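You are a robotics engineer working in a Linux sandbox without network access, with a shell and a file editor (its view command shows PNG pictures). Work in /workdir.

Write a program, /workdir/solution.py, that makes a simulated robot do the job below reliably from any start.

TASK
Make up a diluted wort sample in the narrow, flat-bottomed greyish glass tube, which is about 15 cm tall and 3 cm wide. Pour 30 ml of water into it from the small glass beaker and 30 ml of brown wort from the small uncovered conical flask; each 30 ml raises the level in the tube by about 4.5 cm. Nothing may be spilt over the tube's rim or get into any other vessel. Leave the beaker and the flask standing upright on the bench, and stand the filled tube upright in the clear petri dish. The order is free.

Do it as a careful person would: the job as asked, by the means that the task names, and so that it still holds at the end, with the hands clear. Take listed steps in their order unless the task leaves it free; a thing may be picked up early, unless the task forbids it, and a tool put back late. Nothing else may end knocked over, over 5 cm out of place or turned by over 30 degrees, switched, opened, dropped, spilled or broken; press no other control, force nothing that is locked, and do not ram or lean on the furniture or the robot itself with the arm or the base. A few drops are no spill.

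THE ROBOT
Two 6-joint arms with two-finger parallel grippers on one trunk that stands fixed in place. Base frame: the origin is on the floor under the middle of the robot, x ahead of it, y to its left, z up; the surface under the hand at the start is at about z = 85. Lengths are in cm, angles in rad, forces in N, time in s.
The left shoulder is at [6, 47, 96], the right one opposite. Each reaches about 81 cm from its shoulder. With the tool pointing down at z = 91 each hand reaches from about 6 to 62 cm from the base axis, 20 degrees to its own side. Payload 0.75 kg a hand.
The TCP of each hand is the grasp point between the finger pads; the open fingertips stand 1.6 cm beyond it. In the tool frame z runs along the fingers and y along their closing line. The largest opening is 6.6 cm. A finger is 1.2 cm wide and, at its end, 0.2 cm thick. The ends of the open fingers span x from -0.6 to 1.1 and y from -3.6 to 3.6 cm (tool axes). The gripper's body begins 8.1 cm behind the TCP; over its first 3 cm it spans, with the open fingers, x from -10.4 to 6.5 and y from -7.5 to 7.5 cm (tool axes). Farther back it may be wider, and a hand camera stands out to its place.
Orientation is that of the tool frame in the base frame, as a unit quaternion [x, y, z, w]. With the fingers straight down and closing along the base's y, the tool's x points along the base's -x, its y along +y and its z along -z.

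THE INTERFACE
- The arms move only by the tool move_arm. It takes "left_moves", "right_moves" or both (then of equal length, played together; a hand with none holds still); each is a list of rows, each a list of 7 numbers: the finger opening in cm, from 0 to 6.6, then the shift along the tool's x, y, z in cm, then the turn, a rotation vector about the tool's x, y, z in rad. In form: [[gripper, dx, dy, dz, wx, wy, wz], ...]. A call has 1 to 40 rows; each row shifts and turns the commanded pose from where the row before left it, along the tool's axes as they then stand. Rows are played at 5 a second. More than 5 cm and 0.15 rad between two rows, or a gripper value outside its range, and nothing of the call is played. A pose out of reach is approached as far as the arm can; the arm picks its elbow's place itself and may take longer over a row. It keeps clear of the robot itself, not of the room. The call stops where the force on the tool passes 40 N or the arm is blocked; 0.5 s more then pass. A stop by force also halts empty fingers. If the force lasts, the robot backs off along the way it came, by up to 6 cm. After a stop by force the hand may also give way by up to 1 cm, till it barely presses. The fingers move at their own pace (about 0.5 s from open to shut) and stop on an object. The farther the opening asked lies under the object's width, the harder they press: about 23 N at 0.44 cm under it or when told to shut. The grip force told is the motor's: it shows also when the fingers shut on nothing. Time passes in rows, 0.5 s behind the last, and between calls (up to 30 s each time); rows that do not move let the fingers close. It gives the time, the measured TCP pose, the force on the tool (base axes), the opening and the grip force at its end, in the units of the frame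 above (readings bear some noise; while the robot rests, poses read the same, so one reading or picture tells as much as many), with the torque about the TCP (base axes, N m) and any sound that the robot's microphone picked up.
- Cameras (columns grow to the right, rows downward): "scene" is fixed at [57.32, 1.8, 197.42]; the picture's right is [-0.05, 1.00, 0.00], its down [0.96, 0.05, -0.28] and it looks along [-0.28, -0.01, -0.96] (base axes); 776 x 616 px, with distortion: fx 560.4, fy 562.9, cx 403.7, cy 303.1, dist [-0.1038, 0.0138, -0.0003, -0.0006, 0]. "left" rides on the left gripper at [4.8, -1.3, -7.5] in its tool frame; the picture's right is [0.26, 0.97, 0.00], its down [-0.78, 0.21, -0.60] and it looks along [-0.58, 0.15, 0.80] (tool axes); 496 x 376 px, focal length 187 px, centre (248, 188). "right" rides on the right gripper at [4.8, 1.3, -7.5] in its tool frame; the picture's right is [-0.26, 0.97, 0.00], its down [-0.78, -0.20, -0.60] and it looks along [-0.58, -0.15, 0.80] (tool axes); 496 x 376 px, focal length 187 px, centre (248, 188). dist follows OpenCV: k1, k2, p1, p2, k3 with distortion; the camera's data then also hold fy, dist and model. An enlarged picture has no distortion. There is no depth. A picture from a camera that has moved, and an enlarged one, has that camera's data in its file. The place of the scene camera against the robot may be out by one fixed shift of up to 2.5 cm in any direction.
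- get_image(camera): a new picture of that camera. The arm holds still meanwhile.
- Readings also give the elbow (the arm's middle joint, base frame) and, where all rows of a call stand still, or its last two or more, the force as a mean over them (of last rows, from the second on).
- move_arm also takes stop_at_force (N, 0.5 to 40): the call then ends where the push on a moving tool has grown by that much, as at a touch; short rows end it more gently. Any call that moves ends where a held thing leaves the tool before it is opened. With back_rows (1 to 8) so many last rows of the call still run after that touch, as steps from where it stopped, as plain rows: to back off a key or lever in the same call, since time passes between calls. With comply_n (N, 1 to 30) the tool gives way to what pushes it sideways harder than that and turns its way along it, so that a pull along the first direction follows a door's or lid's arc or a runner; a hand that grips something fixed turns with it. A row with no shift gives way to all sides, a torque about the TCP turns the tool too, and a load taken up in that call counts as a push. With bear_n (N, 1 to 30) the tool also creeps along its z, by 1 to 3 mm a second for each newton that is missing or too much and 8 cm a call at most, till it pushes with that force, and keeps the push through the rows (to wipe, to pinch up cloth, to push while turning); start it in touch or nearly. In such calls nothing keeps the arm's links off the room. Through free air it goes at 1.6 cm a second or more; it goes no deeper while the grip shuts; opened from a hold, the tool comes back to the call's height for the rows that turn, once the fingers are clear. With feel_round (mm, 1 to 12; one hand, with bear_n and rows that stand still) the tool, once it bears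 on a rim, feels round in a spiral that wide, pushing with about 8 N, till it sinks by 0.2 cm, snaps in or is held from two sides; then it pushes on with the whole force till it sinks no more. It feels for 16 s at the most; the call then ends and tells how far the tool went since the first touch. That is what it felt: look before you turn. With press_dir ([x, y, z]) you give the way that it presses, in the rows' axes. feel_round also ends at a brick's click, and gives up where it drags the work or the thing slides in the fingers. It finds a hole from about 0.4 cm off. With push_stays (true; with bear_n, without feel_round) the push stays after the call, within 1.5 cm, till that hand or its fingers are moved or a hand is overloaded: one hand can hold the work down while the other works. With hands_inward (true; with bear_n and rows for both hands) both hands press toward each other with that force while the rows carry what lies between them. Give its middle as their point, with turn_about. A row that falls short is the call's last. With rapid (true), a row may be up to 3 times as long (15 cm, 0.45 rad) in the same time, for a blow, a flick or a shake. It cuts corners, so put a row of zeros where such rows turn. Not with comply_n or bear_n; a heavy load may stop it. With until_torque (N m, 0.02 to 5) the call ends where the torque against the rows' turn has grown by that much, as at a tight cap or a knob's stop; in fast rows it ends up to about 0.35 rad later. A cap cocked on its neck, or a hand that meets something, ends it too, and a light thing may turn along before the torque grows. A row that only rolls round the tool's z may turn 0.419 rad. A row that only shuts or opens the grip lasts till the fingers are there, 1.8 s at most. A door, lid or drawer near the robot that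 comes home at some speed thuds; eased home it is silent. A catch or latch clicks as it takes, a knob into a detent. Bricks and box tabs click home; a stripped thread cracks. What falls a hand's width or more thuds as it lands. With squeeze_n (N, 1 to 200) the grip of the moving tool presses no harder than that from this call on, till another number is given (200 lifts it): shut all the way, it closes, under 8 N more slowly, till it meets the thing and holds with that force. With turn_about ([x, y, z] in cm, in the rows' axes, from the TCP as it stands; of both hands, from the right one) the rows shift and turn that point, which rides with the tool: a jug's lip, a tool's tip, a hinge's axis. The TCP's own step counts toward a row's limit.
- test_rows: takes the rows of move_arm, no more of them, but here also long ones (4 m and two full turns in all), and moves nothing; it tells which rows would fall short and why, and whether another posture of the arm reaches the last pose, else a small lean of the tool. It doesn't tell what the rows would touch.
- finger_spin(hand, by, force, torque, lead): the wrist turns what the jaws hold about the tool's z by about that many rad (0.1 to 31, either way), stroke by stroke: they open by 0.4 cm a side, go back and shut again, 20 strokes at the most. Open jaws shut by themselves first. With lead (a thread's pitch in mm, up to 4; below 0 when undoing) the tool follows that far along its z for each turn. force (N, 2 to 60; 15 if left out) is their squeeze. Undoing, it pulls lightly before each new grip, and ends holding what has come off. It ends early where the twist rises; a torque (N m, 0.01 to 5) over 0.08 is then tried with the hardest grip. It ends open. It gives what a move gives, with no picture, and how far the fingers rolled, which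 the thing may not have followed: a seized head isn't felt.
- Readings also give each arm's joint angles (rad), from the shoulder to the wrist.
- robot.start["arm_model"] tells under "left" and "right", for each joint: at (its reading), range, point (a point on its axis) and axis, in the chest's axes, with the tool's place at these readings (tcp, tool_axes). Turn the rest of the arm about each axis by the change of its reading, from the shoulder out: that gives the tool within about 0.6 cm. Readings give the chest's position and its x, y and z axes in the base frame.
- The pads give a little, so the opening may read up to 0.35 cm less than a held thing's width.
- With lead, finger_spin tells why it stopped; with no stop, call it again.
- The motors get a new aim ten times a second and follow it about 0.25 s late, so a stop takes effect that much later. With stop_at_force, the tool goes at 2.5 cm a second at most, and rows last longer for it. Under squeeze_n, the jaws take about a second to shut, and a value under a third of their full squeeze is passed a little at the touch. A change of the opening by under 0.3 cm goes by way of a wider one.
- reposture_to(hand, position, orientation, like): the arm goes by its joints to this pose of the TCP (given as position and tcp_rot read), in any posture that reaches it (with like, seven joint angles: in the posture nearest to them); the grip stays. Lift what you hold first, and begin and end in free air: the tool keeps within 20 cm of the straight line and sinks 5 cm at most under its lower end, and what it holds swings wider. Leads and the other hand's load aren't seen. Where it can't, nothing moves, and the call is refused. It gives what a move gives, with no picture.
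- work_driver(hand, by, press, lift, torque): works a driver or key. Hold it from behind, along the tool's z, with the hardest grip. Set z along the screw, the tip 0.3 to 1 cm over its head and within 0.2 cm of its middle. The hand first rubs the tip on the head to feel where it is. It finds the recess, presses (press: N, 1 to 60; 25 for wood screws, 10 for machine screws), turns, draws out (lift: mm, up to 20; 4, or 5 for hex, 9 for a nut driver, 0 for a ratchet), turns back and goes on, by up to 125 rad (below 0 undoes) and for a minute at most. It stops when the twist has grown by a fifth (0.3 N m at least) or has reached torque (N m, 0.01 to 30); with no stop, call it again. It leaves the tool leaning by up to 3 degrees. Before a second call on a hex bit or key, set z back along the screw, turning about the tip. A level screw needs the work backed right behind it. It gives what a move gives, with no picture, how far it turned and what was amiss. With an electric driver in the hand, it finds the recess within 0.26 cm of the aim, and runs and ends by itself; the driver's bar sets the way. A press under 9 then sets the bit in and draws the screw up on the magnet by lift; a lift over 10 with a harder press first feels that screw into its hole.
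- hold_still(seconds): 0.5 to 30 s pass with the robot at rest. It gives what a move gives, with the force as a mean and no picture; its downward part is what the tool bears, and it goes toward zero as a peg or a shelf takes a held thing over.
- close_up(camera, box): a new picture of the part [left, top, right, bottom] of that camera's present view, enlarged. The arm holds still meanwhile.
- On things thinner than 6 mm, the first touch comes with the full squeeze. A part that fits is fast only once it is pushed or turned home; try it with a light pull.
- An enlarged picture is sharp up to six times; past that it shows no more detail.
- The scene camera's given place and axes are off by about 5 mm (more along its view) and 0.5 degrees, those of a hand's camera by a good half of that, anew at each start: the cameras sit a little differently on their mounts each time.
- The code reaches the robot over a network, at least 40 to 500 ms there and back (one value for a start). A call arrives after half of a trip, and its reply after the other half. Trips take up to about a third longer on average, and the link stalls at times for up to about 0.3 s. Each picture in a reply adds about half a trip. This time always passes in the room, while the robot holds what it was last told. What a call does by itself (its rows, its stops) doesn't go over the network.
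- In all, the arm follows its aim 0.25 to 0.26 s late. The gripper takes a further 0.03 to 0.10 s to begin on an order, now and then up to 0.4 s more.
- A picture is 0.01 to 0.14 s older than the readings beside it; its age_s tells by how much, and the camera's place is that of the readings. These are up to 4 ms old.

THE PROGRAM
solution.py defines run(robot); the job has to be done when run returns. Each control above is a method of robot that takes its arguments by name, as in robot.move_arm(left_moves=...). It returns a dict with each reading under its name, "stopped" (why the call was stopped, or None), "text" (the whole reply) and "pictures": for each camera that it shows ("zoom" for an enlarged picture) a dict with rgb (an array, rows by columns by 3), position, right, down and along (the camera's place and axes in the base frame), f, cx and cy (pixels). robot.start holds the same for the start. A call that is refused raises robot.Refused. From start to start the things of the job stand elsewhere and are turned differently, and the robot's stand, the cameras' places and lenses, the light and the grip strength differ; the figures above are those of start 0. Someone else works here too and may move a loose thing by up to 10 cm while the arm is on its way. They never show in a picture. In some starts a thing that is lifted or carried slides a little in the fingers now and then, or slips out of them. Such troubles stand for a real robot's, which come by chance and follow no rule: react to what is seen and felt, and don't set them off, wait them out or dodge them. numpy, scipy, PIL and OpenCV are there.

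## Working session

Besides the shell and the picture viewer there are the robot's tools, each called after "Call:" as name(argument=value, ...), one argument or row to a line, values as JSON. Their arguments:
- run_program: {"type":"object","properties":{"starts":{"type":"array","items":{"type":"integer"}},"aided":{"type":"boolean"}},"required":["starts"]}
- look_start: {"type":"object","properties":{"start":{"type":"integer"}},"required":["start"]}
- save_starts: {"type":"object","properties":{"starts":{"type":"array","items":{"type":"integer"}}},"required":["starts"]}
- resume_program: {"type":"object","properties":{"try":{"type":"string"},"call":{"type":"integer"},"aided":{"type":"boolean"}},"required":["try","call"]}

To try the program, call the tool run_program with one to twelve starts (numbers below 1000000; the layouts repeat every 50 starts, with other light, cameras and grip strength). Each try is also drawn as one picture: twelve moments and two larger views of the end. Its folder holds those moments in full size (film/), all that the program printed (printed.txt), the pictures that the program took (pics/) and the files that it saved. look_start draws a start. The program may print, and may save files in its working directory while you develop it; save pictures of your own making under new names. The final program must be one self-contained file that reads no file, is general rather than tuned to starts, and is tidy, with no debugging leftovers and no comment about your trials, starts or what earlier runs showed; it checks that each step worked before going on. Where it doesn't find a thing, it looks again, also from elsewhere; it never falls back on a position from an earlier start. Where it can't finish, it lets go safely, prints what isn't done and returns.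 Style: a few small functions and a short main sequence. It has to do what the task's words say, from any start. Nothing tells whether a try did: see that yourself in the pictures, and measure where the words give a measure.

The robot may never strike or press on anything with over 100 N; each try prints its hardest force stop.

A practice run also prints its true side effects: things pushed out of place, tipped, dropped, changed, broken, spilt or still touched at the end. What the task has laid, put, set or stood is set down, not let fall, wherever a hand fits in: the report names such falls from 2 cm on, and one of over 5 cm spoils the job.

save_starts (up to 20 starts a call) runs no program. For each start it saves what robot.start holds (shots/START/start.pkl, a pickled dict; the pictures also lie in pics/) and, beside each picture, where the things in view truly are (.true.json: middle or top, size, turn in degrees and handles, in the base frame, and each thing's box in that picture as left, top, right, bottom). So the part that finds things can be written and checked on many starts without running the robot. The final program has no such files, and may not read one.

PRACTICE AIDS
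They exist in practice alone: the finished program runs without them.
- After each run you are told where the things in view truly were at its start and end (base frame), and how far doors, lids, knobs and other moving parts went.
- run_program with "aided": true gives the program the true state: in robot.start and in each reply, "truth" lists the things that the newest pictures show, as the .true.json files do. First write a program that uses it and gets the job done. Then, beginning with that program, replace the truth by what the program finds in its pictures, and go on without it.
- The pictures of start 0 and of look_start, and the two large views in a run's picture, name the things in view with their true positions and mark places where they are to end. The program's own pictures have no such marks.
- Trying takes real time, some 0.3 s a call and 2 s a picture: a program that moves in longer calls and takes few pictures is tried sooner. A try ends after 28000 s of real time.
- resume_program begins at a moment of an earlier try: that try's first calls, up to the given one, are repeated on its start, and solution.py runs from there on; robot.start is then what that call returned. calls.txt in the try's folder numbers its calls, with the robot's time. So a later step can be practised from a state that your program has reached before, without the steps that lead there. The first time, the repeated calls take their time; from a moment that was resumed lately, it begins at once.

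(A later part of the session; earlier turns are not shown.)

```bash
cd /workdir && wc -l main.py && sed -n 1,420p main.py
```

```text
1038 main.py
"""Make up a diluted wort sample in the glass tube and stand it in the petri dish.

The arms are first calibrated against the scene camera. The tube is then stood where
both arms reach it. One hand pours while the other hand's camera watches lip and level.
The wort goes in first, so that its colour shows the level of both pours.

Lengths are in cm and angles in rad; poses are 4 x 4 matrices and pixels complex numbers.
A *stance* is [x, y, z, heading, tilt] of a vessel's lip; a *route* is a list of stances.
"""
from dataclasses import dataclass
from functools import cached_property

import cv2
import numpy as np
from numpy import pi, radians
from numpy.linalg import inv, norm
from scipy.interpolate import interp1d
from scipy.optimize import least_squares
from scipy.spatial.transform import Rotation

BENCH = 85.0
CLUTTER_TOP = BENCH + 21        # unknown things on the bench are taken to be this high
LIFT = 17.0                     # a carried vessel passes over the other glassware
PORTION = 4.5                   # 30 ml raise the level in the tube by this much
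SHORTFALL = 0.4                 # a pour that is short by more than this is topped up
TUBE_FLOOR = 0.3                # thickness of its glass bottom
THROW = 0.5                     # how far a stream moves on between lip and mouth
SCALE = np.arange(-1, 14, 0.05)                             # heights at which the tube's wall is read

UPPER_ARM, FOREARM, WRIST = 30.59, 30.0, 19.97
JOINT_RANGE = np.array([[-2.0, -1.2, 0.2, -2.95, 0.15, -2.95], [2.0, 1.4, 2.8, 2.95, 2.2, 2.95]])
FRICTION = radians([0.12, 0.95, 0.42, 0.3, 0.22, 0.25])     # each joint trails its command by this much
SAG = radians([0, 0.9, 0, 0, 0, 0])
FINGER = np.array([[x, y, z] for xs, thick, z in (((-0.12, 0.82), 0.05, 1.6), ((-2.0, 1.8), 2.2, -3.4))
                   for x in xs for y in (3.25, 3.3 + thick)])
HAND = np.array([[x, s * y, z, r] for x, y, z, r in (                     # balls: x, y, z, radius
    (0.3, 3.5, 1.0, 0.7), (0.2, 3.9, -2, 1.3), (0.4, 4.0, -5, 2.0), (0.4, 5.0, -9, 3.1))
    for s in (1, -1)] + [[0.4, 0, -9, 3.1], [4.3, 0, -9, 2.8], [-8, 0, -9, 3.6],
                         [0, 0, -14, 4], [0, 0, -20, 4]])
UP = np.array([0.0, 0.0, 1.0])
rng = np.random.default_rng(0)


class Mishap(Exception):
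    """A step did not work; it is undone and tried again."""


@dataclass(eq=False)
class Glass:
    """A round glass thing: its shape, how it is held and poured, and where it was last seen."""
    name: str
    profile: tuple              # (radius, height) from foot to rim
    rings: tuple                # the circles that show from above
    grip_at: tuple = (0, 0)     # (radius, height) of the grasp point
    grip_width: tuple = (0, 0)  # range of the opening when it is held
    pitch: tuple = (0, 0)       # range of the fingers' slope
    reach: float = 0            # how far from its shoulder an arm handles it with ease
    lip: float = 0              # radius of the point that it pours over
    onset: float = 0            # tilt at which it is expected to begin to pour
    fall: float = 0             # height of the lip over the tube's mouth while pouring
    step: float = 0             # further tilt from one look at the level to the next
    foot: np.ndarray = None
    spout: float = None
    doubted: np.ndarray = None  # a place where it could not be seen with the hand over it

    @property
    def radius(self):
        return max(r for r, _ in self.profile)

    @property
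    def height(self):
        return self.profile[-1][1]


# ---------------------------------------------------------------- geometry

def vec(*parts):
    return np.stack(np.broadcast_arrays(*parts), -1).astype(float)


def unit(v):
    return v / (norm(v, axis=-1, keepdims=True) + 1e-9)


def wrap(angle):
    return (angle + pi) % (2 * pi) - pi


def polar(radius, angle, height=0):
    return vec(radius * np.cos(angle), radius * np.sin(angle), height)


def circle(radius, height, n=16):
    return polar(radius, np.arange(n) * 2 * pi / n, height)


def pose(position=(0, 0, 0), a=0, b=0, c=0, axes="ZYZ"):
    """Pose from a position and three Euler angles; arrays give arrays of poses."""
    angles = vec(a, b, c)
    shape = angles.shape[:-1]
    T = np.tile(np.eye(4), np.broadcast_shapes(np.shape(position)[:-1], shape) + (1, 1))
    T[..., :3, :3] = Rotation.from_euler(axes, angles.reshape(-1, 3)).as_matrix().reshape(shape + (3, 3))
    T[..., :3, 3] = position
    return T


def nudge(x, pivot):
    """A small shift x[:3] and turn x[3:] about a pivot."""
    return pose(x[..., :3] + pivot, x[..., 3], x[..., 4], x[..., 5], "XYZ") @ pose(-pivot)


def lip_pose(stance):
    return pose(stance[..., :3], stance[..., 3], stance[..., 4])


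def placed(T, points):
    return points[..., :3] @ np.swapaxes(T[..., :3, :3], -1, -2) + T[..., None, :3, 3]


def blend(a, b, n):
    """n steps from a to b that start and end gently."""
    t = np.arange(1, n + 1)[:, None] / n
    return a + (b - a) * t * t * (3 - 2 * t)


def maximise(score, low, high, n=1500, rounds=7):
    """Random search that narrows in on its best samples. Gives the best one and its score."""
    low, high = np.asarray(low, float), np.asarray(high, float)
    x = rng.uniform(low, high, (n, len(low)))
    for i in range(rounds):
        scores = score(x)
        best = x[np.argsort(-scores)[:15]]
        spread = (high - low) * 0.1 * 0.65 ** i
        x = np.r_[best, np.clip(rng.normal(np.repeat(best, 15, 0), spread), low, high)]
    return best[0], scores.max()


def comfort(margins):
    """0 where all margins are 1 or more, and the lower the tighter they are."""
    return -(np.minimum(np.subtract(margins, 1), 0) ** 2).sum(0)


def sight_gap(eye, targets, centres, radii):
    """By how much the lines of sight from eye to the targets miss a set of balls."""
    ray = (targets - eye)[..., :, None, :]
    to = (centres - eye)[..., None, :, :]
    t = np.clip((to * ray).sum(-1) / (ray * ray).sum(-1), 0, 1)
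    return (norm(to - t[..., None] * ray, axis=-1) - radii).min((-1, -2))


# ---------------------------------------------------------------- pictures

def lookup(image, pixels):
    rows, columns = image.shape[:2]
    return image[np.clip(pixels.imag, 0, rows - 1).astype(int), np.clip(pixels.real, 0, columns - 1).astype(int)]


def framed(image):
    """The image with a border of zeros, which is what lookup then gives outside it."""
    return np.pad(image[1:-1, 1:-1], 1)


def fill_hull(image, pixels):
    corners = (16 * vec(pixels.real, pixels.imag)).astype(np.int32)
    return cv2.fillConvexPoly(image, cv2.convexHull(corners), 1, shift=4)


class Picture:
    def __init__(self, data, correction):
        self.rgb, self.data = data["rgb"], data
        camera = pose(data["position"])
        camera[:3, :3] = np.c_[data["right"], data["down"], data["along"]]
        camera = correction @ camera
        self.eye, self.axes = camera[:3, 3], camera[:3, :3]
        self._edges = {}

    def pixels(self, points):
        x, y, z = np.moveaxis((points - self.eye) @ self.axes, -1, 0)
        x, y, d = x / np.maximum(z, 0.1), y / np.maximum(z, 0.1), self.data
        k1, k2 = d.get("dist", (0, 0))[:2]
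        r2 = x * x + y * y
        bend = 1 + r2 * (k1 + k2 * r2)
        return d["cx"] + d["f"] * x * bend + 1j * (d["cy"] + d.get("fy", d["f"]) * y * bend)

    def scale(self, point):
        """Pixels per cm at a point."""
        return self.data["f"] / ((point - self.eye) @ self.axes[:, 2])

    def read(self, image, points):
        return lookup(image, self.pixels(points))

    def gradient(self, blur):
        grey = cv2.GaussianBlur(np.log(self.rgb.mean(2, dtype=np.float32) + 30), (0, 0), blur)
        return (cv2.Scharr(grey, -1, 1, 0) + 1j * cv2.Scharr(grey, -1, 0, 1)) / 32

    def edges(self, blur):
        """Doubled edge directions, of length near 1 on any edge that stands out of the grain."""
        if blur not in self._edges:
            g = self.gradient(0.8)
            e = -g * g / (abs(g) ** 2 + (3 * np.percentile(abs(g), 30) + 0.002) ** 2)
            e = cv2.GaussianBlur(e.real, (0, 0), blur) + 1j * cv2.GaussianBlur(e.imag, (0, 0), blur)
            self._edges[blur] = framed(e)
        return self._edges[blur]

    @cached_property
    def bench(self):
        """Mask of the bare bench: the largest bright region without edges."""
        grey = cv2.cvtColor(self.rgb, cv2.COLOR_RGB2GRAY)
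        plain = (abs(self.gradient(1.2)) < 0.016) & (grey > 0.8 * cv2.threshold(grey, 0, 1, cv2.THRESH_OTSU)[0])
        plain = cv2.morphologyEx(plain.astype(np.uint8), cv2.MORPH_OPEN, np.ones((7, 7)))
        labels = cv2.connectedComponents(plain, connectivity=4)[1]
        return (labels == np.bincount(labels.ravel(), plain.ravel()).argmax()).astype(np.uint8)

    @cached_property
    def tint(self):
        """Log colour relative to the bench's."""
        colour = np.log(cv2.GaussianBlur(self.rgb.astype(np.float32), (0, 0), 1) + 10)
        return colour - np.median(colour[self.bench > 0], 0)

    @cached_property
    def black(self):
        """1 where the picture is as dark as the robot."""
        value = self.rgb.max(2)
        return np.clip(2.5 - 4 * (value / max(np.percentile(value, 90), 1)), 0, 1).astype(np.float32)

    @cached_property
    def shown(self):
        """0 where the robot is in the way."""
        robot = cv2.morphologyEx(self.black.round(), cv2.MORPH_OPEN, np.ones((21, 21)))
        return framed(1 - cv2.dilate(robot, np.ones((9, 9))))


def contours(rings, walls, foot, axis, eye, n):
    """Circles and side outlines of a round thing as seen from eye, for many feet and axes."""
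    foot, axis = foot[..., None, :], axis[..., None, :]
    rise = ((eye - foot) * axis).sum(-1, keepdims=True)
    out = eye - foot - rise * axis
    u, v = unit(out), np.cross(axis, unit(out))
    t = np.linspace(0, 1, n + 1)[:, None]
    curves = [(r, h, 2 * pi * t) for r, h in rings]
    for (r0, h0), (r1, h1) in zip(walls, walls[1:]):
        if h1 - h0 > 2:
            r = r0 + (r1 - r0) * (rise - h0) / (h1 - h0)
            graze = np.arccos(np.clip(r / norm(out, axis=-1, keepdims=True), -1, 1))
            curves += [(r0 + (r1 - r0) * t[::3], h0 + (h1 - h0) * t[::3], a) for a in (graze, -graze)]
    return [foot + h * axis + r * (np.cos(a) * u + np.sin(a) * v) for r, h, a in curves]


def agreement(picture, curves, blur, masked=False):
    """How well curves in space follow the picture's edges: about 0 by chance, 1 at best."""
    total = seen = whole = 0
    for curve in curves:
        pixels = picture.pixels(curve)
        along, pixels = pixels[..., 2:] - pixels[..., :-2], pixels[..., 1:-1]
        length = abs(along) + 1e-6
        shown = lookup(picture.shown, pixels) if masked else 1
        total += (shown * (lookup(picture.edges(blur), pixels) * np.conj(along ** 2)).real / length).sum(-1)
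        seen += (shown * length).sum(-1)
        whole += length.sum(-1)
    return total / np.maximum(seen, 0.5 * whole)


def standing_match(picture, glass, feet, blur, n=60, masked=False):
    walls = glass.profile if glass.name == "tube" or picture.eye[2] < BENCH + 50 else ()
    return agreement(picture, contours(glass.rings, walls, feet, UP, picture.eye, n), blur, masked)


def likely_feet(picture, glass, others):
    """The three places on the bench where a wide picture looks most like the thing."""
    feet = vec(*np.mgrid[22:82:0.3, -60:80:0.3], BENCH).reshape(-1, 3)
    near_bench = cv2.dilate(picture.bench, np.ones((71, 71)))
    feet = feet[picture.read(framed(near_bench), feet) > 0]
    for other in others:
        feet = feet[norm(feet - other.foot, axis=1) > other.radius + glass.radius - 1]

    def share(mask, radius, height):
        return picture.read(mask, feet[:, None] + circle(radius, height, 12)).mean(1)

    red, green, blue = np.moveaxis(picture.tint, -1, 0)
    warm = red - blue
    if glass.name == "flask":
        colour = share((warm > 0.3) & (green - blue > 0.12), 2.8, 3) - share(warm > 0.3, 5.2, 2)
    elif glass.name == "beaker":
        colour = share((warm < -0.04) & (warm > -0.3) & (green > -0.7), 1.8, 2.5)
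    elif glass.name == "tube":
        colour = share((warm > -0.1) & (green < -0.1) & (green > -0.9), 1.0, 7)
    else:
        colour = share((abs(warm) < 0.1) & (green > -0.35), 3.2, 0)
    free = np.minimum(share(picture.bench, glass.radius + 2.5, glass.height / 2), 0.6)
    scores = standing_match(picture, glass, feet, 1.0, 24) + 0.5 * (colour + free)
    for _ in range(3):
        if scores.max(initial=0) > 0.7:
            foot = feet[scores.argmax()]
            scores[norm(feet - foot, axis=1) < 3] = 0
            yield foot


def fit_standing(picture, glass, near, depth=0.0):
    """The foot and the score of the best match for the thing standing upright near that place."""
    foot, score = maximise(lambda feet: standing_match(picture, glass, feet, 2.0, masked=True),
                           near - (1.5, 1.5, depth), near + (1.5, 1.5, depth), 4000)
    log("fit", glass.name, foot, round(score, 2))
    return foot, score


def fit_held(pictures, glass, body):
    """The true pose of a vessel that is held at about the pose body."""
    pivot = vec(-glass.grip_at[0], 0, glass.grip_at[1])
    reach = np.array([0.8, 1.5, 1.5, 0.3, 0.1, 0])

    def match(x, blur):
        T = body @ nudge(x, pivot)
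        views = [agreement(picture, contours((glass.profile[0], glass.rings[-1]), glass.profile, T[:, :3, 3],
                                             T[:, :3, 2], picture.eye, 48), blur) for picture in pictures]
        return np.mean(views, 0) * (1 - 0.1 * ((x[:, :5] / reach[:5]) ** 2).sum(1))

    rough, _ = maximise(lambda x: match(x, 5.0), -reach, reach, 4000)
    near, far = (maximise(lambda x: match(x, 2.0), x0 - reach / 3, x0 + reach / 3) for x0 in (0 * rough, rough))
    x, score = far if far[1] > 1.25 * near[1] else near
    log("heldfit", x[:3], np.degrees(x[3:5]), round(float(near[1]), 2), round(float(far[1]), 2))
    return body @ nudge(x, pivot) if score > 0.22 else body


def beaker_rim(spout, angles):
    """Points of the beaker's rim, at angles from its spout."""
    return polar(3.8 + 0.48 * np.exp(-(angles / 0.21) ** 2), spout + angles, 9.5)


def find_spout(picture, foot):
    headings = radians(np.arange(360.0))[:, None]
    rims = foot + beaker_rim(headings, np.linspace(-0.25, 0.25, 21))
    return headings[agreement(picture, [rims], 2.0).argmax(), 0]


def find_fingertips(picture, tool, tips):
    """Pixels of two points inside the open fingers, by matching their outlines; None if unclear."""
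    scale, pixels, costs = picture.scale(tool[:3, 3]), picture.pixels(placed(tool, tips)), []
    half, reach = int(1.4 * scale), np.arange(-int(5.5 * scale), int(5.5 * scale))
    shifts = reach + 1j * reach[:, None]
    for side, pixel in zip((1, -1), pixels):
        corner = pixel - half * (1 + 1j)
        shape = fill_hull(np.zeros((2 * half, 2 * half), np.float32),
                          picture.pixels(placed(tool, FINGER * (1, side, 1))) - corner)
        cost = cv2.matchTemplate(picture.black, shape, cv2.TM_SQDIFF) / shape.sum()
        costs.append(lookup(np.pad(cost, 1, constant_values=9), corner + shifts))
    slack = np.ones((int(scale), int(scale)))
    best = [(cost + cv2.erode(other, slack)).argmin() for cost, other in zip(costs, costs[::-1])]
    log("tips", [round(float(cost.flat[i]), 2) for cost, i in zip(costs, best)])
    if max(cost.flat[i] for cost, i in zip(costs, best)) < 0.2:
        return pixels + shifts.flat[best]


# ---------------------------------------------------------------- arms

class Arm:
    """One arm, moved by its true joint angles: the readings plus the calibrated offsets."""

    def __init__(self, lab, name, side):
        self.lab, self.name, self.side = lab, name, side
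        self.shoulder = np.array([6.0, 47.0 * side, 96.0])
        self.offsets = np.zeros(6)
        self.lead = -SAG                # how far the command is set off to make up for load
        self.sense = np.zeros(6)        # which way each joint last moved
        self.opening = 6.6
        self.command = self.reading
        self.goal = self.aim = self.joints(self.reading)
        self.lens = (inv(self.reading) @ np.r_[lab.robot.start["pictures"][name]["position"], 1])[:3]

    def forward(self, q):
        q = np.moveaxis(q, -1, 0)
        return (pose(self.shoulder, q[0], q[1]) @ pose(UPPER_ARM * UP, 0, q[2])
                @ pose(FOREARM * UP, *q[3:]) @ pose(WRIST * UP))

    def joints(self, tool):
        wrist = tool[..., :3, 3] - WRIST * tool[..., :3, 2] - self.shoulder
        span = norm(wrist, axis=-1)
        elbow = np.arccos(np.clip((span ** 2 - UPPER_ARM ** 2 - FOREARM ** 2) / (2 * UPPER_ARM * FOREARM), -1, 1))
        turn = np.arctan2(wrist[..., 1], wrist[..., 0])
        lean = np.arccos(wrist[..., 2] / span) - np.arcsin(FOREARM * np.sin(elbow) / span)
        rest = np.swapaxes(pose(a=turn, b=lean + elbow)[..., :3, :3], -1, -2) @ tool[..., :3, :3]
        return vec(turn, lean, elbow, np.arctan2(rest[..., 1, 2], rest[..., 0, 2]),
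                   np.arccos(np.clip(rest[..., 2, 2], -1, 1)), np.arctan2(rest[..., 2, 1], -rest[..., 2, 0]))

    def ease(self, tool):
        """1 or more for a pose well within reach, below 0 for one out of reach."""
        q = self.joints(tool)
        span = norm(tool[..., :3, 3] - WRIST * tool[..., :3, 2] - self.shoulder, axis=-1)
        room = np.minimum(q - JOINT_RANGE[0], JOINT_RANGE[1] - q).min(-1)
        return np.minimum(room / 0.25, (UPPER_ARM + FOREARM - 0.5 - span) / 2)

    def bearing(self, point):
        return np.arctan2(point[1] - self.shoulder[1], point[0] - self.shoulder[0])

    def distance(self, points):
        return norm((points - self.shoulder)[..., :2], axis=-1)

    @property
    def reading(self):
        T = pose(self.lab.state[self.name + "_position"])
        T[:3, :3] = Rotation.from_quat(self.lab.state[self.name + "_tcp_rot"]).as_matrix()
        return T

    @property
    def tool(self):
        return self.forward(self.joints(self.reading) + self.offsets)

    @property
    def width(self):
        return self.lab.state[self.name + "_grip_width"]

    def motor_angles(self, q):
        """What to command for the joints to reach q."""
        self.sense = np.clip(self.sense + (q + self.lead - self.aim) / 0.004, -1, 1)
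        self.aim = q + self.lead
        return self.aim - self.offsets + FRICTION * self.sense

    def play(self, path, **options):
        """Go through a list of joint angles, one a row."""
        for first in range(0, len(path), 40):
            part = np.array(path[first:first + 40])
```

```bash
cd /workdir && sed -n 420,860p main.py
```

```text
            part = np.array(path[first:first + 40])
            poses = self.forward(np.array([self.motor_angles(q) for q in part]))
            steps = inv(np.r_[[self.command], poses[:-1]]) @ poses
            rows = np.c_[np.full(len(part), self.opening), steps[:, :3, 3],
                         Rotation.from_matrix(steps[:, :3, :3]).as_rotvec()]
            reply = self.lab.state = self.lab.robot.move_arm(**{self.name + "_moves": rows.tolist()}, **options)
            self.command, self.goal = poses[-1], part[-1]
            if reply["stopped"] or "out of reach" in reply["text"]:
                self.command, self.goal, self.lead = self.reading, self.joints(self.tool), -SAG
                raise Mishap(reply["stopped"] or f"the {self.name} hand fell short")

    def safest_way(self, end):
        """Joint angles from here to the end, arched as much as it takes to pass over the bench."""
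        t = np.linspace(0, 1, 21)[:, None]
        arches = np.arange(0, 1, 0.1)[:, None, None]
        ways = self.goal + t * (end - self.goal) - arches * np.sin(pi * t) * (0, 1, 0, 0, 0, 0)
        ahead = UPPER_ARM * np.sin(ways[..., 1]) + FOREARM * np.sin(ways[..., 1] + ways[..., 2])
        ways = ways[ahead.min(1) >= min(10, ahead[0].min())]        # the wrist stays off the shoulder's axis
        hand, other = placed(self.forward(ways), HAND), placed(self.lab.other(self).tool, HAND)
        apart = (norm(hand[..., None, :] - other, axis=-1) - HAND[:, 3:] - HAND[:, 3]).min((-1, -2))
        margins = [((hand[..., 2] - HAND[:, 3]).min(-1) - CLUTTER_TOP) / 5, apart / 4,
                   (ways[..., 1] - JOINT_RANGE[0, 1]) / 0.1]
        return ways[(comfort(margins).sum(1) - 0.1 * arches.ravel()).argmax()]

    def swing(self, tool):
        """Move the empty hand through free air."""
        self.goal, self.lead = self.goal + self.lead + SAG, -SAG
        way = self.safest_way(self.joints(tool))
        steps = inv(self.forward(way[:-1])) @ self.forward(way[1:])
        rows = np.maximum(norm(steps[:, :3, 3], axis=1) / 3, Rotation.from_matrix(steps[:, :3, :3]).magnitude() / 0.11)
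        rows = np.r_[0, np.cumsum(rows + 1e-3)]
        self.play(interp1d(rows / rows[-1], way, axis=0)(blend(0, 1, int(1.5 * rows[-1]) + 2).ravel()))

    def rest(self):
        """Take the push against friction off the joints, so that they don't creep on."""
        self.sense, self.aim = np.zeros(6), self.goal + self.lead
        self.play([self.goal])

    def correct(self):
        """Take the present error into the lead; gives that error at the fingertips."""
        self.lead = np.clip(self.lead + 0.6 * (self.goal - self.joints(self.tool)), -0.04, 0.04)
        return norm((self.forward(self.goal) - self.tool)[:3, 3])

    def settle(self):
        for _ in range(5):
            if self.correct() < 0.2:
                break
            self.play([self.goal])

    def set_jaws(self, *openings, **options):
        for self.opening in openings:
            self.play([self.goal] * 3, **options)

    def park(self):
        home = pose((14, 25 * self.side, 118), -1.2 * self.side, pi)
        if not np.allclose(self.goal, self.joints(home)):
            self.swing(home)


# ---------------------------------------------------------------- the bench

class Lab:
    """The robot and what it knows of the bench."""

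    def __init__(self, robot):
        self.robot, self.state = robot, robot.start
        self.arms = [Arm(self, "left", 1), Arm(self, "right", -1)]
        self.scene_correction = np.eye(4)
        self.wide = {}                  # each camera's last whole picture
        self.clutter = self.room = None
        self.level = TUBE_FLOOR         # of the liquid in the tube
        self.targets = {}               # the level that each vessel is to fill it to
        self.flask = Glass("flask", ((4.2, 0), (4.2, 1.8), (1.7, 11.0), (1.7, 13.9), (1.9, 14.2)),
                           ((4.1, 1.2), (1.82, 14.1)), grip_at=(0, 12.1), grip_width=(2.9, 3.9), pitch=(0.17, 0.33),
                           reach=70, lip=1.85, onset=radians(84.5), fall=1.6, step=radians(0.45))
        self.beaker = Glass("beaker", ((3.4, 0), (3.4, 8.8), (3.8, 9.5)),
                            ((3.38, 8.8), (3.8, 9.5)), grip_at=(3.3, 8.0), grip_width=(0.13, 0.9), pitch=(1.0, pi - 1.0),
                            reach=54, lip=4.25, onset=radians(69), fall=1.1, step=radians(0.9))
        self.dish = Glass("dish", ((4.4, 0), (4.4, 1.4)), ((4.33, 1.4),))
        self.tube = Glass("tube", ((1.56, 0), (1.56, 15)), ((1.56, 0), (1.56, 15)),
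                          grip_at=(0, 12.5), grip_width=(2.5, 3.4), pitch=(0.17, 1.0))
        self.things = [self.flask, self.beaker, self.dish, self.tube]

    def other(self, arm):
        return self.arms[arm is self.arms[0]]

    def nearer_arm(self, glass):
        return min(self.arms, key=lambda arm: arm.distance(glass.foot))

    def correction(self, camera):
        return next((arm.tool @ inv(arm.reading) for arm in self.arms if arm.name == camera), self.scene_correction)

    def look(self, camera):
        data = self.robot.get_image(camera=camera)["pictures"][camera]
        self.wide[camera] = Picture(data, self.correction(camera))
        return self.wide[camera]

    def zoom(self, camera, point, radius):
        """A close-up of what lies within radius of a point; the camera stands as at its last look."""
        wide = self.wide[camera]
        size = np.array(wide.rgb.shape[1::-1])
        half = size * np.clip(radius * wide.scale(point) / size[1], 1 / 12, 1 / 2)
        pixel = wide.pixels(point)
        middle = np.clip((pixel.real, pixel.imag), half, size - half)
        reply = self.robot.close_up(camera=camera, box=np.r_[middle - half, middle + half].tolist())
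        return Picture(reply["pictures"]["zoom"], self.correction(camera))

    def confirm(self, glass, near, camera):
        """If the thing stands near that place, note exactly where and give the close-up that shows it."""
        picture = self.zoom(camera, near + UP * glass.height / 2, 10)
        foot, score = fit_standing(picture, glass, near)
        if score > 0.37:
            glass.foot = foot
            return picture

    def check_place(self, glass, arm):
        """With the arm's hand over it, make sure that a thing still stands where it was found."""
        if glass.doubted is not None and norm(glass.doubted - glass.foot) < 0.8:
            return
        for camera, depth, slack in (("scene", 0, 0.8), (arm.name, 0.7, 1.6)):
            self.look(camera)
            picture = self.zoom(camera, glass.foot + UP * glass.height / 2, 10)
            foot, score = fit_standing(picture, glass, glass.foot, depth)
            if score > 0.3 and norm(foot - glass.foot) < slack:
                return
        glass.doubted = glass.foot
        raise Mishap(f"the {glass.name} is not seen where it was")

    def search(self, things, camera):
        """Look for the things all over one camera's view; gives those that were not found."""
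        wide, missing = self.look(camera), []
        for glass in things:
            others = [other for other in self.things[:min(self.things.index(glass), 2)]
                      if other.foot is not None and other not in missing]
            pictures = (self.confirm(glass, foot, camera) for foot in likely_feet(wide, glass, others))
            picture = next(filter(None, pictures), None)
            if picture is None:
                missing.append(glass)
            elif glass is self.beaker:
                glass.spout = find_spout(picture, glass.foot)
        return missing

    def survey(self):
        """Find all four things, with the hands' cameras where the scene camera fails, and map the rest."""
        for arm in self.arms:
            arm.park()
        missing = self.search(self.things, "scene")
        for arm, turn in [(arm, turn) for turn in (0.8, 0.3, -0.3) for arm in self.arms]:
            if missing:
                arm.swing(pose(arm.shoulder + polar(30, -turn * arm.side, 24), -turn * arm.side, pi - 0.15))
                missing = self.search(missing, arm.name)
                arm.park()
        if missing:
            raise Mishap("not seen standing on the bench: " + ", ".join(glass.name for glass in missing))
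        self.map_clutter(self.things)
        log("survey", [(g.name, g.foot[:2] - self.robot.truth[g.name]["centre"][:2] if g.name in self.robot.truth else g.foot[:2]) for g in self.things])

    def map_clutter(self, known):
        """Distances in the scene picture to unknown things (clutter), and to those or the bench's edge (room)."""
        wide = self.wide["scene"]
        grid = vec(*np.mgrid[15:100:0.5, -90:100:2], BENCH).reshape(-1, 3)
        front = np.percentile(grid[wide.read(framed(wide.bench), grid) > 0, 0], 1)
        top = fill_hull(np.zeros_like(wide.bench), wide.pixels(grid[grid[:, 0] > front + 1]))
        free = wide.bench.copy()
        for glass in known:
            fill_hull(free, wide.pixels(glass.foot + np.concatenate([circle(r + 2, h) for r, h in glass.profile])))
        free = cv2.morphologyEx(free, cv2.MORPH_CLOSE, np.ones((11, 11)))
        taken = top & (1 - free)
        inside, outside, self.room = (cv2.distanceTransform(mask, cv2.DIST_L2, 5) / wide.scale(vec(45, 10, BENCH))
                                      for mask in (taken, 1 - taken, top & free))
        self.clutter = outside - inside + 1

    def clearance(self, centres, radii, ignore=()):
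        """The least gap between a set of balls and what stands on the bench."""
        wide, z = self.wide["scene"], centres[..., 2]
        beside = np.maximum(wide.read(self.clutter, centres), wide.read(self.clutter, centres * (1, 1, 0) + BENCH * UP))
        gap = np.maximum(beside, z - CLUTTER_TOP)
        for glass in self.things:
            if glass not in (*ignore, self.dish) and glass.foot is not None:
                radius, height = np.transpose(glass.profile)
                beside = norm((centres - glass.foot)[..., :2], axis=-1) - np.interp(z - BENCH, height, radius)
                gap = np.minimum(gap, np.maximum(beside, z - BENCH - glass.height))
        return (gap - radii).min(-1)


# ---------------------------------------------------------------- calibration

TIPS = np.array([[0.35, 3.5, 0.8], [0.35, -3.5, 0.8]])


def showing_poses(lab, arm):
    """Poses as unlike each other as can be that show the fingertips against the bare bench."""
    wide = lab.wide["scene"]
    x, y, z, yaw, pitch, roll = rng.uniform((30, -10, 112, -1, -0.3, -1), (50, 28, 135, 1, 0.8, 1), (6000, 6)).T
    y = y * arm.side
    tools = pose(vec(x, y, z), arm.bearing((x, y)) + yaw, pi / 2 + pitch, roll)
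    hand, tips = placed(tools, HAND), placed(tools, TIPS)
    tools = tools[(arm.ease(tools) > 1) & ((hand[..., 2] - HAND[:, 3]).min(1) > CLUTTER_TOP + 4)
                  & (wide.read(lab.room, tips).min(1) > 3) & (sight_gap(wide.eye, tips, hand[:, 6:], HAND[6:, 3]) > 1.5)]
    postures = arm.joints(tools) * (2, 3, 2, 0.6, 1.5, 0.3)
    novelty = norm(postures - postures.mean(0), axis=1) + 9
    for _ in range(min(16, len(tools))):
        i = novelty.argmax()
        novelty = np.minimum(novelty, norm(postures - postures[i], axis=1))
        yield tools[i]


def calibrate(lab):
    """Fit the offsets of all joints and the scene camera's true place to pictures of the fingertips."""
    eye = lab.look("scene").eye
    lab.map_clutter([])
    sightings = []
    for arm in lab.arms:
        found = []
        for tool in showing_poses(lab, arm):
            arm.swing(tool)
            picture = lab.zoom("scene", arm.tool[:3, 3], 9)
            pixels = find_fingertips(picture, arm.tool, TIPS)
            if pixels is not None:
                found.append((arm, arm.joints(arm.reading), picture, pixels))
            if len(found) == 8:
                break
        arm.park()
        if len(found) < 5:
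            raise Mishap(f"the {arm.name} fingertips were not seen")
        sightings += found

    def misfit(x):
        errors = [x / np.r_[[1.3] * 3, [0.006] * 3, [0.02, 0.02, 0.02, 0.05, 0.05, 0.05] * 2]]
        for arm, q, picture, pixels in sightings:
            offsets = x[6:].reshape(2, 6)[lab.arms.index(arm)]
            tips = placed(inv(nudge(x[:6], eye)) @ arm.forward(q + offsets), TIPS)
            error = (picture.pixels(tips) - pixels) / picture.scale(tips[0]) / 0.07
            errors += [error.real, error.imag]
        return np.concatenate(errors)

    x = least_squares(misfit, np.zeros(18), loss="soft_l1", f_scale=2).x
    log("calib", x[:3], np.degrees(x[3:]), (0.07 * misfit(x)[18:]).std().round(3))
    lab.scene_correction = nudge(x[:6], eye)
    lab.arms[0].offsets, lab.arms[1].offsets = x[6:].reshape(2, 6)


# ---------------------------------------------------------------- planning

def standing(glass, foot, heading, lift=0):
    """Stance of an upright vessel on or over the bench."""
    return vec(*np.moveaxis(foot + polar(glass.lip, heading, glass.height + lift), -1, 0), heading, 0)


def pouring(tube, glass, heading, lift):
    """Stances that bring a vessel from behind the tube to the end of a pour."""
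    return [vec(*np.moveaxis(tube.foot + polar(-back, heading, tube.height + rise), -1, 0), heading, tilt)
            for back, rise, tilt in ((4, lift + 1, 0.63 * glass.onset), (THROW, glass.fall + 1.5, glass.onset - 0.23),
                                     (THROW, glass.fall, glass.onset + 0.21))]


def body_pose(glass):
    """Pose of a vessel's foot in the frame of its lip."""
    return pose((-glass.lip, 0, -glass.height))


def grasp_pose(glass, yaw, pitch):
    """Pose of the tool in the frame of the lip."""
    return body_pose(glass) @ pose((-glass.grip_at[0], 0, glass.grip_at[1]), yaw, pi / 2 + pitch)


def plan(lab, glass, place=None):
    """Choose arm, grasp and route to stand a vessel at a place or, with no place, to pour from it."""
    radii, heights = np.transpose(glass.profile)
    h = np.linspace(radii[0] / 2, glass.height - radii[-1] / 2, 5)
    ball_radii = np.r_[HAND[:, 3], 1.1 * np.interp(h, heights, radii)]

    def build(yaw, x):
        pitch, start, turn, lift, end_lift = x.T
        route = [standing(glass, glass.foot, start, height) for height in (0, lift)]
        if place is None:
            route += pouring(lab.tube, glass, start + turn, end_lift)
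        else:
            route += [standing(glass, place, start + turn, height) for height in (end_lift, 0)]
        return grasp_pose(glass, yaw, pitch), np.array(route)

    def margins(arm, yaw, x):
        grasp, route = build(yaw, x)
        found = []
        for leg, (a, b) in enumerate(zip(route, route[1:])):
            lips = lip_pose(np.linspace(a, b, 12 if leg == 1 else 3))
            tools = lips @ grasp
            balls = np.concatenate([placed(tools, HAND), placed(lips @ body_pose(glass), np.outer(h, UP))], -2)
            gap = lab.clearance(balls, ball_radii, [glass, lab.tube] if leg > 1 and place is None else [glass])
            jump = abs(np.diff(arm.joints(tools), axis=0)).max((0, 2))
            found += [np.minimum(arm.ease(tools).min(0), 3 - 2 * jump), gap.min(0) / 4 + 0.4]
        return np.array(found)

    def merit(arm, yaw, x):
        pitch, start, turn, lift, end_lift = x.T
        facing = lab.other(arm).bearing(lab.tube.foot) if place is None else arm.bearing(place)
        return (comfort(margins(arm, yaw, x)) + 0.005 * (lift + end_lift - 2 * LIFT) - 0.02 * abs(turn)
                - (pitch - np.mean(glass.pitch)) ** 2 - np.maximum(np.cos(start + turn - facing) - 0.2, 0) ** 2)

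    spout, leeway = (0, pi) if glass.spout is None else (glass.spout, 0 if place is None else 2.4)
    low, high = (glass.pitch[0], spout - leeway, -3.6, 4, 4), (glass.pitch[1], spout + leeway, 3.6, LIFT, LIFT)
    options = [(arm, yaw, *maximise(lambda x: merit(arm, yaw, x), low, high))
               for arm in lab.arms for yaw in (pi / 2, -pi / 2)]
    arm, yaw, x, score = max(options, key=lambda option: option[3])
    log("plan", glass.name, arm.name, int(np.sign(yaw)), x, round(score, 2), margins(arm, yaw, x[None])[:, 0])
    return Carrier(lab, arm, glass, *build(yaw, x), margins(arm, yaw, x[None]).min())


def handy_place(lab, glass, reaches):
    """A free place within each (arm, reach); the thing's present one if that is about as good."""
    def merit(feet):
        margins = [(lab.wide["scene"].read(lab.room, feet) - glass.radius - 1) / 3,
                   (lab.clearance(feet[:, None], glass.radius, [glass]) - 2) / 6,
                   (norm(feet - lab.dish.foot, axis=1) - glass.radius - 5.5) / 3]
        margins += [1 + (reach - arm.distance(feet)) / 8 for arm, reach in reaches]
        return np.minimum(np.min(margins, 0), 1) + 0.1 * np.minimum(margins, 2).mean(0)

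    foot, score = maximise(merit, (28, -30, BENCH), (55, 30, BENCH))
    log("station", glass.name, foot, round(score, 2), merit(glass.foot[None]))
    return glass.foot if merit(glass.foot[None])[0] > score - 0.25 else foot


def watching_pose(lab, arm, pourer):
    """A pose of the free hand whose camera sees the whole tube and the pouring lip from the side."""
    foot, heading = lab.tube.foot, pourer.route[-1][3]
    busy = placed(lip_pose(pourer.route[2:]) @ pourer.grasp, HAND).reshape(-1, 3)
    radii = np.tile(HAND[:, 3], len(pourer.route) - 2)

    def build(x):
        azimuth, distance, height, pitch = x.T
        lens = foot + polar(distance, heading + azimuth, height)
        return pose(lens, heading + azimuth + pi - 0.2 * arm.side, pi / 2 + pitch) @ pose(-arm.lens)

    def merit(x):
        tools = build(x)
        hand, lens = placed(tools, HAND), placed(tools, arm.lens[None])
        apart = (norm(hand[:, :, None] - busy, axis=-1) - HAND[:, 3:] - radii).min((1, 2))
        sight = sight_gap(lens, foot + np.outer((0, 8, 15), UP), busy[-2 * len(HAND):], radii[-2 * len(HAND):])
        ray = foot + (lens - foot) * np.linspace(0.15, 0.6, 8)[:, None]
        margins = [arm.ease(tools), (apart - 2) / 4, sight + 1.5, lab.clearance(hand, HAND[:, 3]) / 3,
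                   lab.clearance(ray, 0, [lab.tube, lab.dish]) / 2.5]
        return np.minimum(np.min(margins, 0), 1) - norm((abs(x) - (1.0, 21, 30, 1.0)) * (0.6, 0.04, 0.04, 1), axis=1)

    x, score = maximise(merit, (-2, 18, 26, 0.8), (2, 28, 34, 1.15))
    log("watch", x, round(score, 2))
    if arm.ease(build(x)) < 0:
        raise Mishap("the free hand cannot watch the tube")
    return build(x)


# ---------------------------------------------------------------- handling

class Carrier:
    """An arm that takes a vessel along a route. Used in a with block, at whose end the vessel
    stands on the bench again and the arm is parked, whatever has happened."""

    def __init__(self, lab, arm, glass, grasp, route, margin):
        self.lab, self.arm, self.glass, self.grasp, self.route, self.margin = lab, arm, glass, grasp, route, margin
        self.stance, self.passed, self.holding = route[1], 1, False

    def move(self, stance, speed=10):
        change = stance - self.stance
        seconds = max(norm(change[:3]) / speed, norm(change[3:]) / 0.3)
        way, self.stance = blend(self.stance, stance, int(5 * seconds) + 2), stance
        try:
            self.arm.play(self.arm.joints(lip_pose(way) @ self.grasp))
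        except Mishap:
            lip = self.arm.tool @ inv(self.grasp)
            self.stance = way[norm(lip_pose(way) - lip, axis=(1, 2)).argmin()]
            raise
        finally:
            lost = self.holding and self.arm.width < 0.12
            self.holding &= not lost
        if lost:
            raise Mishap(f"the {self.glass.name} slipped from the fingers")

    def go(self, index):
        """Along the route, forward or back, to the stance of that index."""
        while self.passed != index:
            following = self.passed + np.sign(index - self.passed)
            self.move(self.route[following])
            self.passed = following

    def hover(self, stance, height):
        self.move(stance + (0, 0, height, 0, 0))
        self.arm.settle()

    def measure(self, pictures):
        """See how the vessel sits in the fingers now, and move the hand to make up for it."""
        mark("held", self)
        tool, body = self.arm.tool, body_pose(self.glass)
        self.grasp = body @ inv(fit_held(pictures, self.glass, tool @ inv(self.grasp) @ body)) @ tool
        self.arm.play(blend(self.arm.goal, self.arm.joints(lip_pose(self.stance) @ self.grasp), 8))
        mark("measured", self)

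    def take(self):
        arm, glass = self.arm, self.glass
        self.hover(self.route[0], 5)
        mark("hover", self)
        self.lab.check_place(glass, arm)
        self.move(self.route[0], 4)
        arm.settle()
        mark("before grip", self)
        arm.set_jaws(0, squeeze_n=6)
        arm.set_jaws(0, squeeze_n=200)
        mark("gripped", self)
        if not glass.grip_width[0] < arm.width < glass.grip_width[1]:
            raise Mishap(f"the grip on the {glass.name} missed")
        self.holding = True
        self.move(self.route[1], 7)
        mark("lifted", self)

    def set_down(self, stance):
        self.hover(stance, 2)
        mark("held", self)
        self.move(stance - (0, 0, 0.5, 0, 0), 2)
        mark("down", self)
        self.holding = False
        self.arm.set_jaws(self.arm.width + 0.6, self.arm.width + 1.5, 6.6)
        mark("released", self)

    def __enter__(self):
        if self.margin < 0.1:
            raise Mishap(f"there is no free way to handle the {self.glass.name}")
        self.arm.swing(lip_pose(self.stance) @ self.grasp)
        return self

    def __exit__(self, *error):
        if self.holding:
            self.move(self.route[self.passed])
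            self.go(1)
            self.set_down(self.route[0])
        self.arm.set_jaws(6.6)
        self.move(self.route[self.passed])
        self.arm.park()


class Gauge:
    """The free hand's camera, set to watch the tube from the side. It parks at the end of a with block."""

    def __init__(self, lab, pourer, find_level):
```

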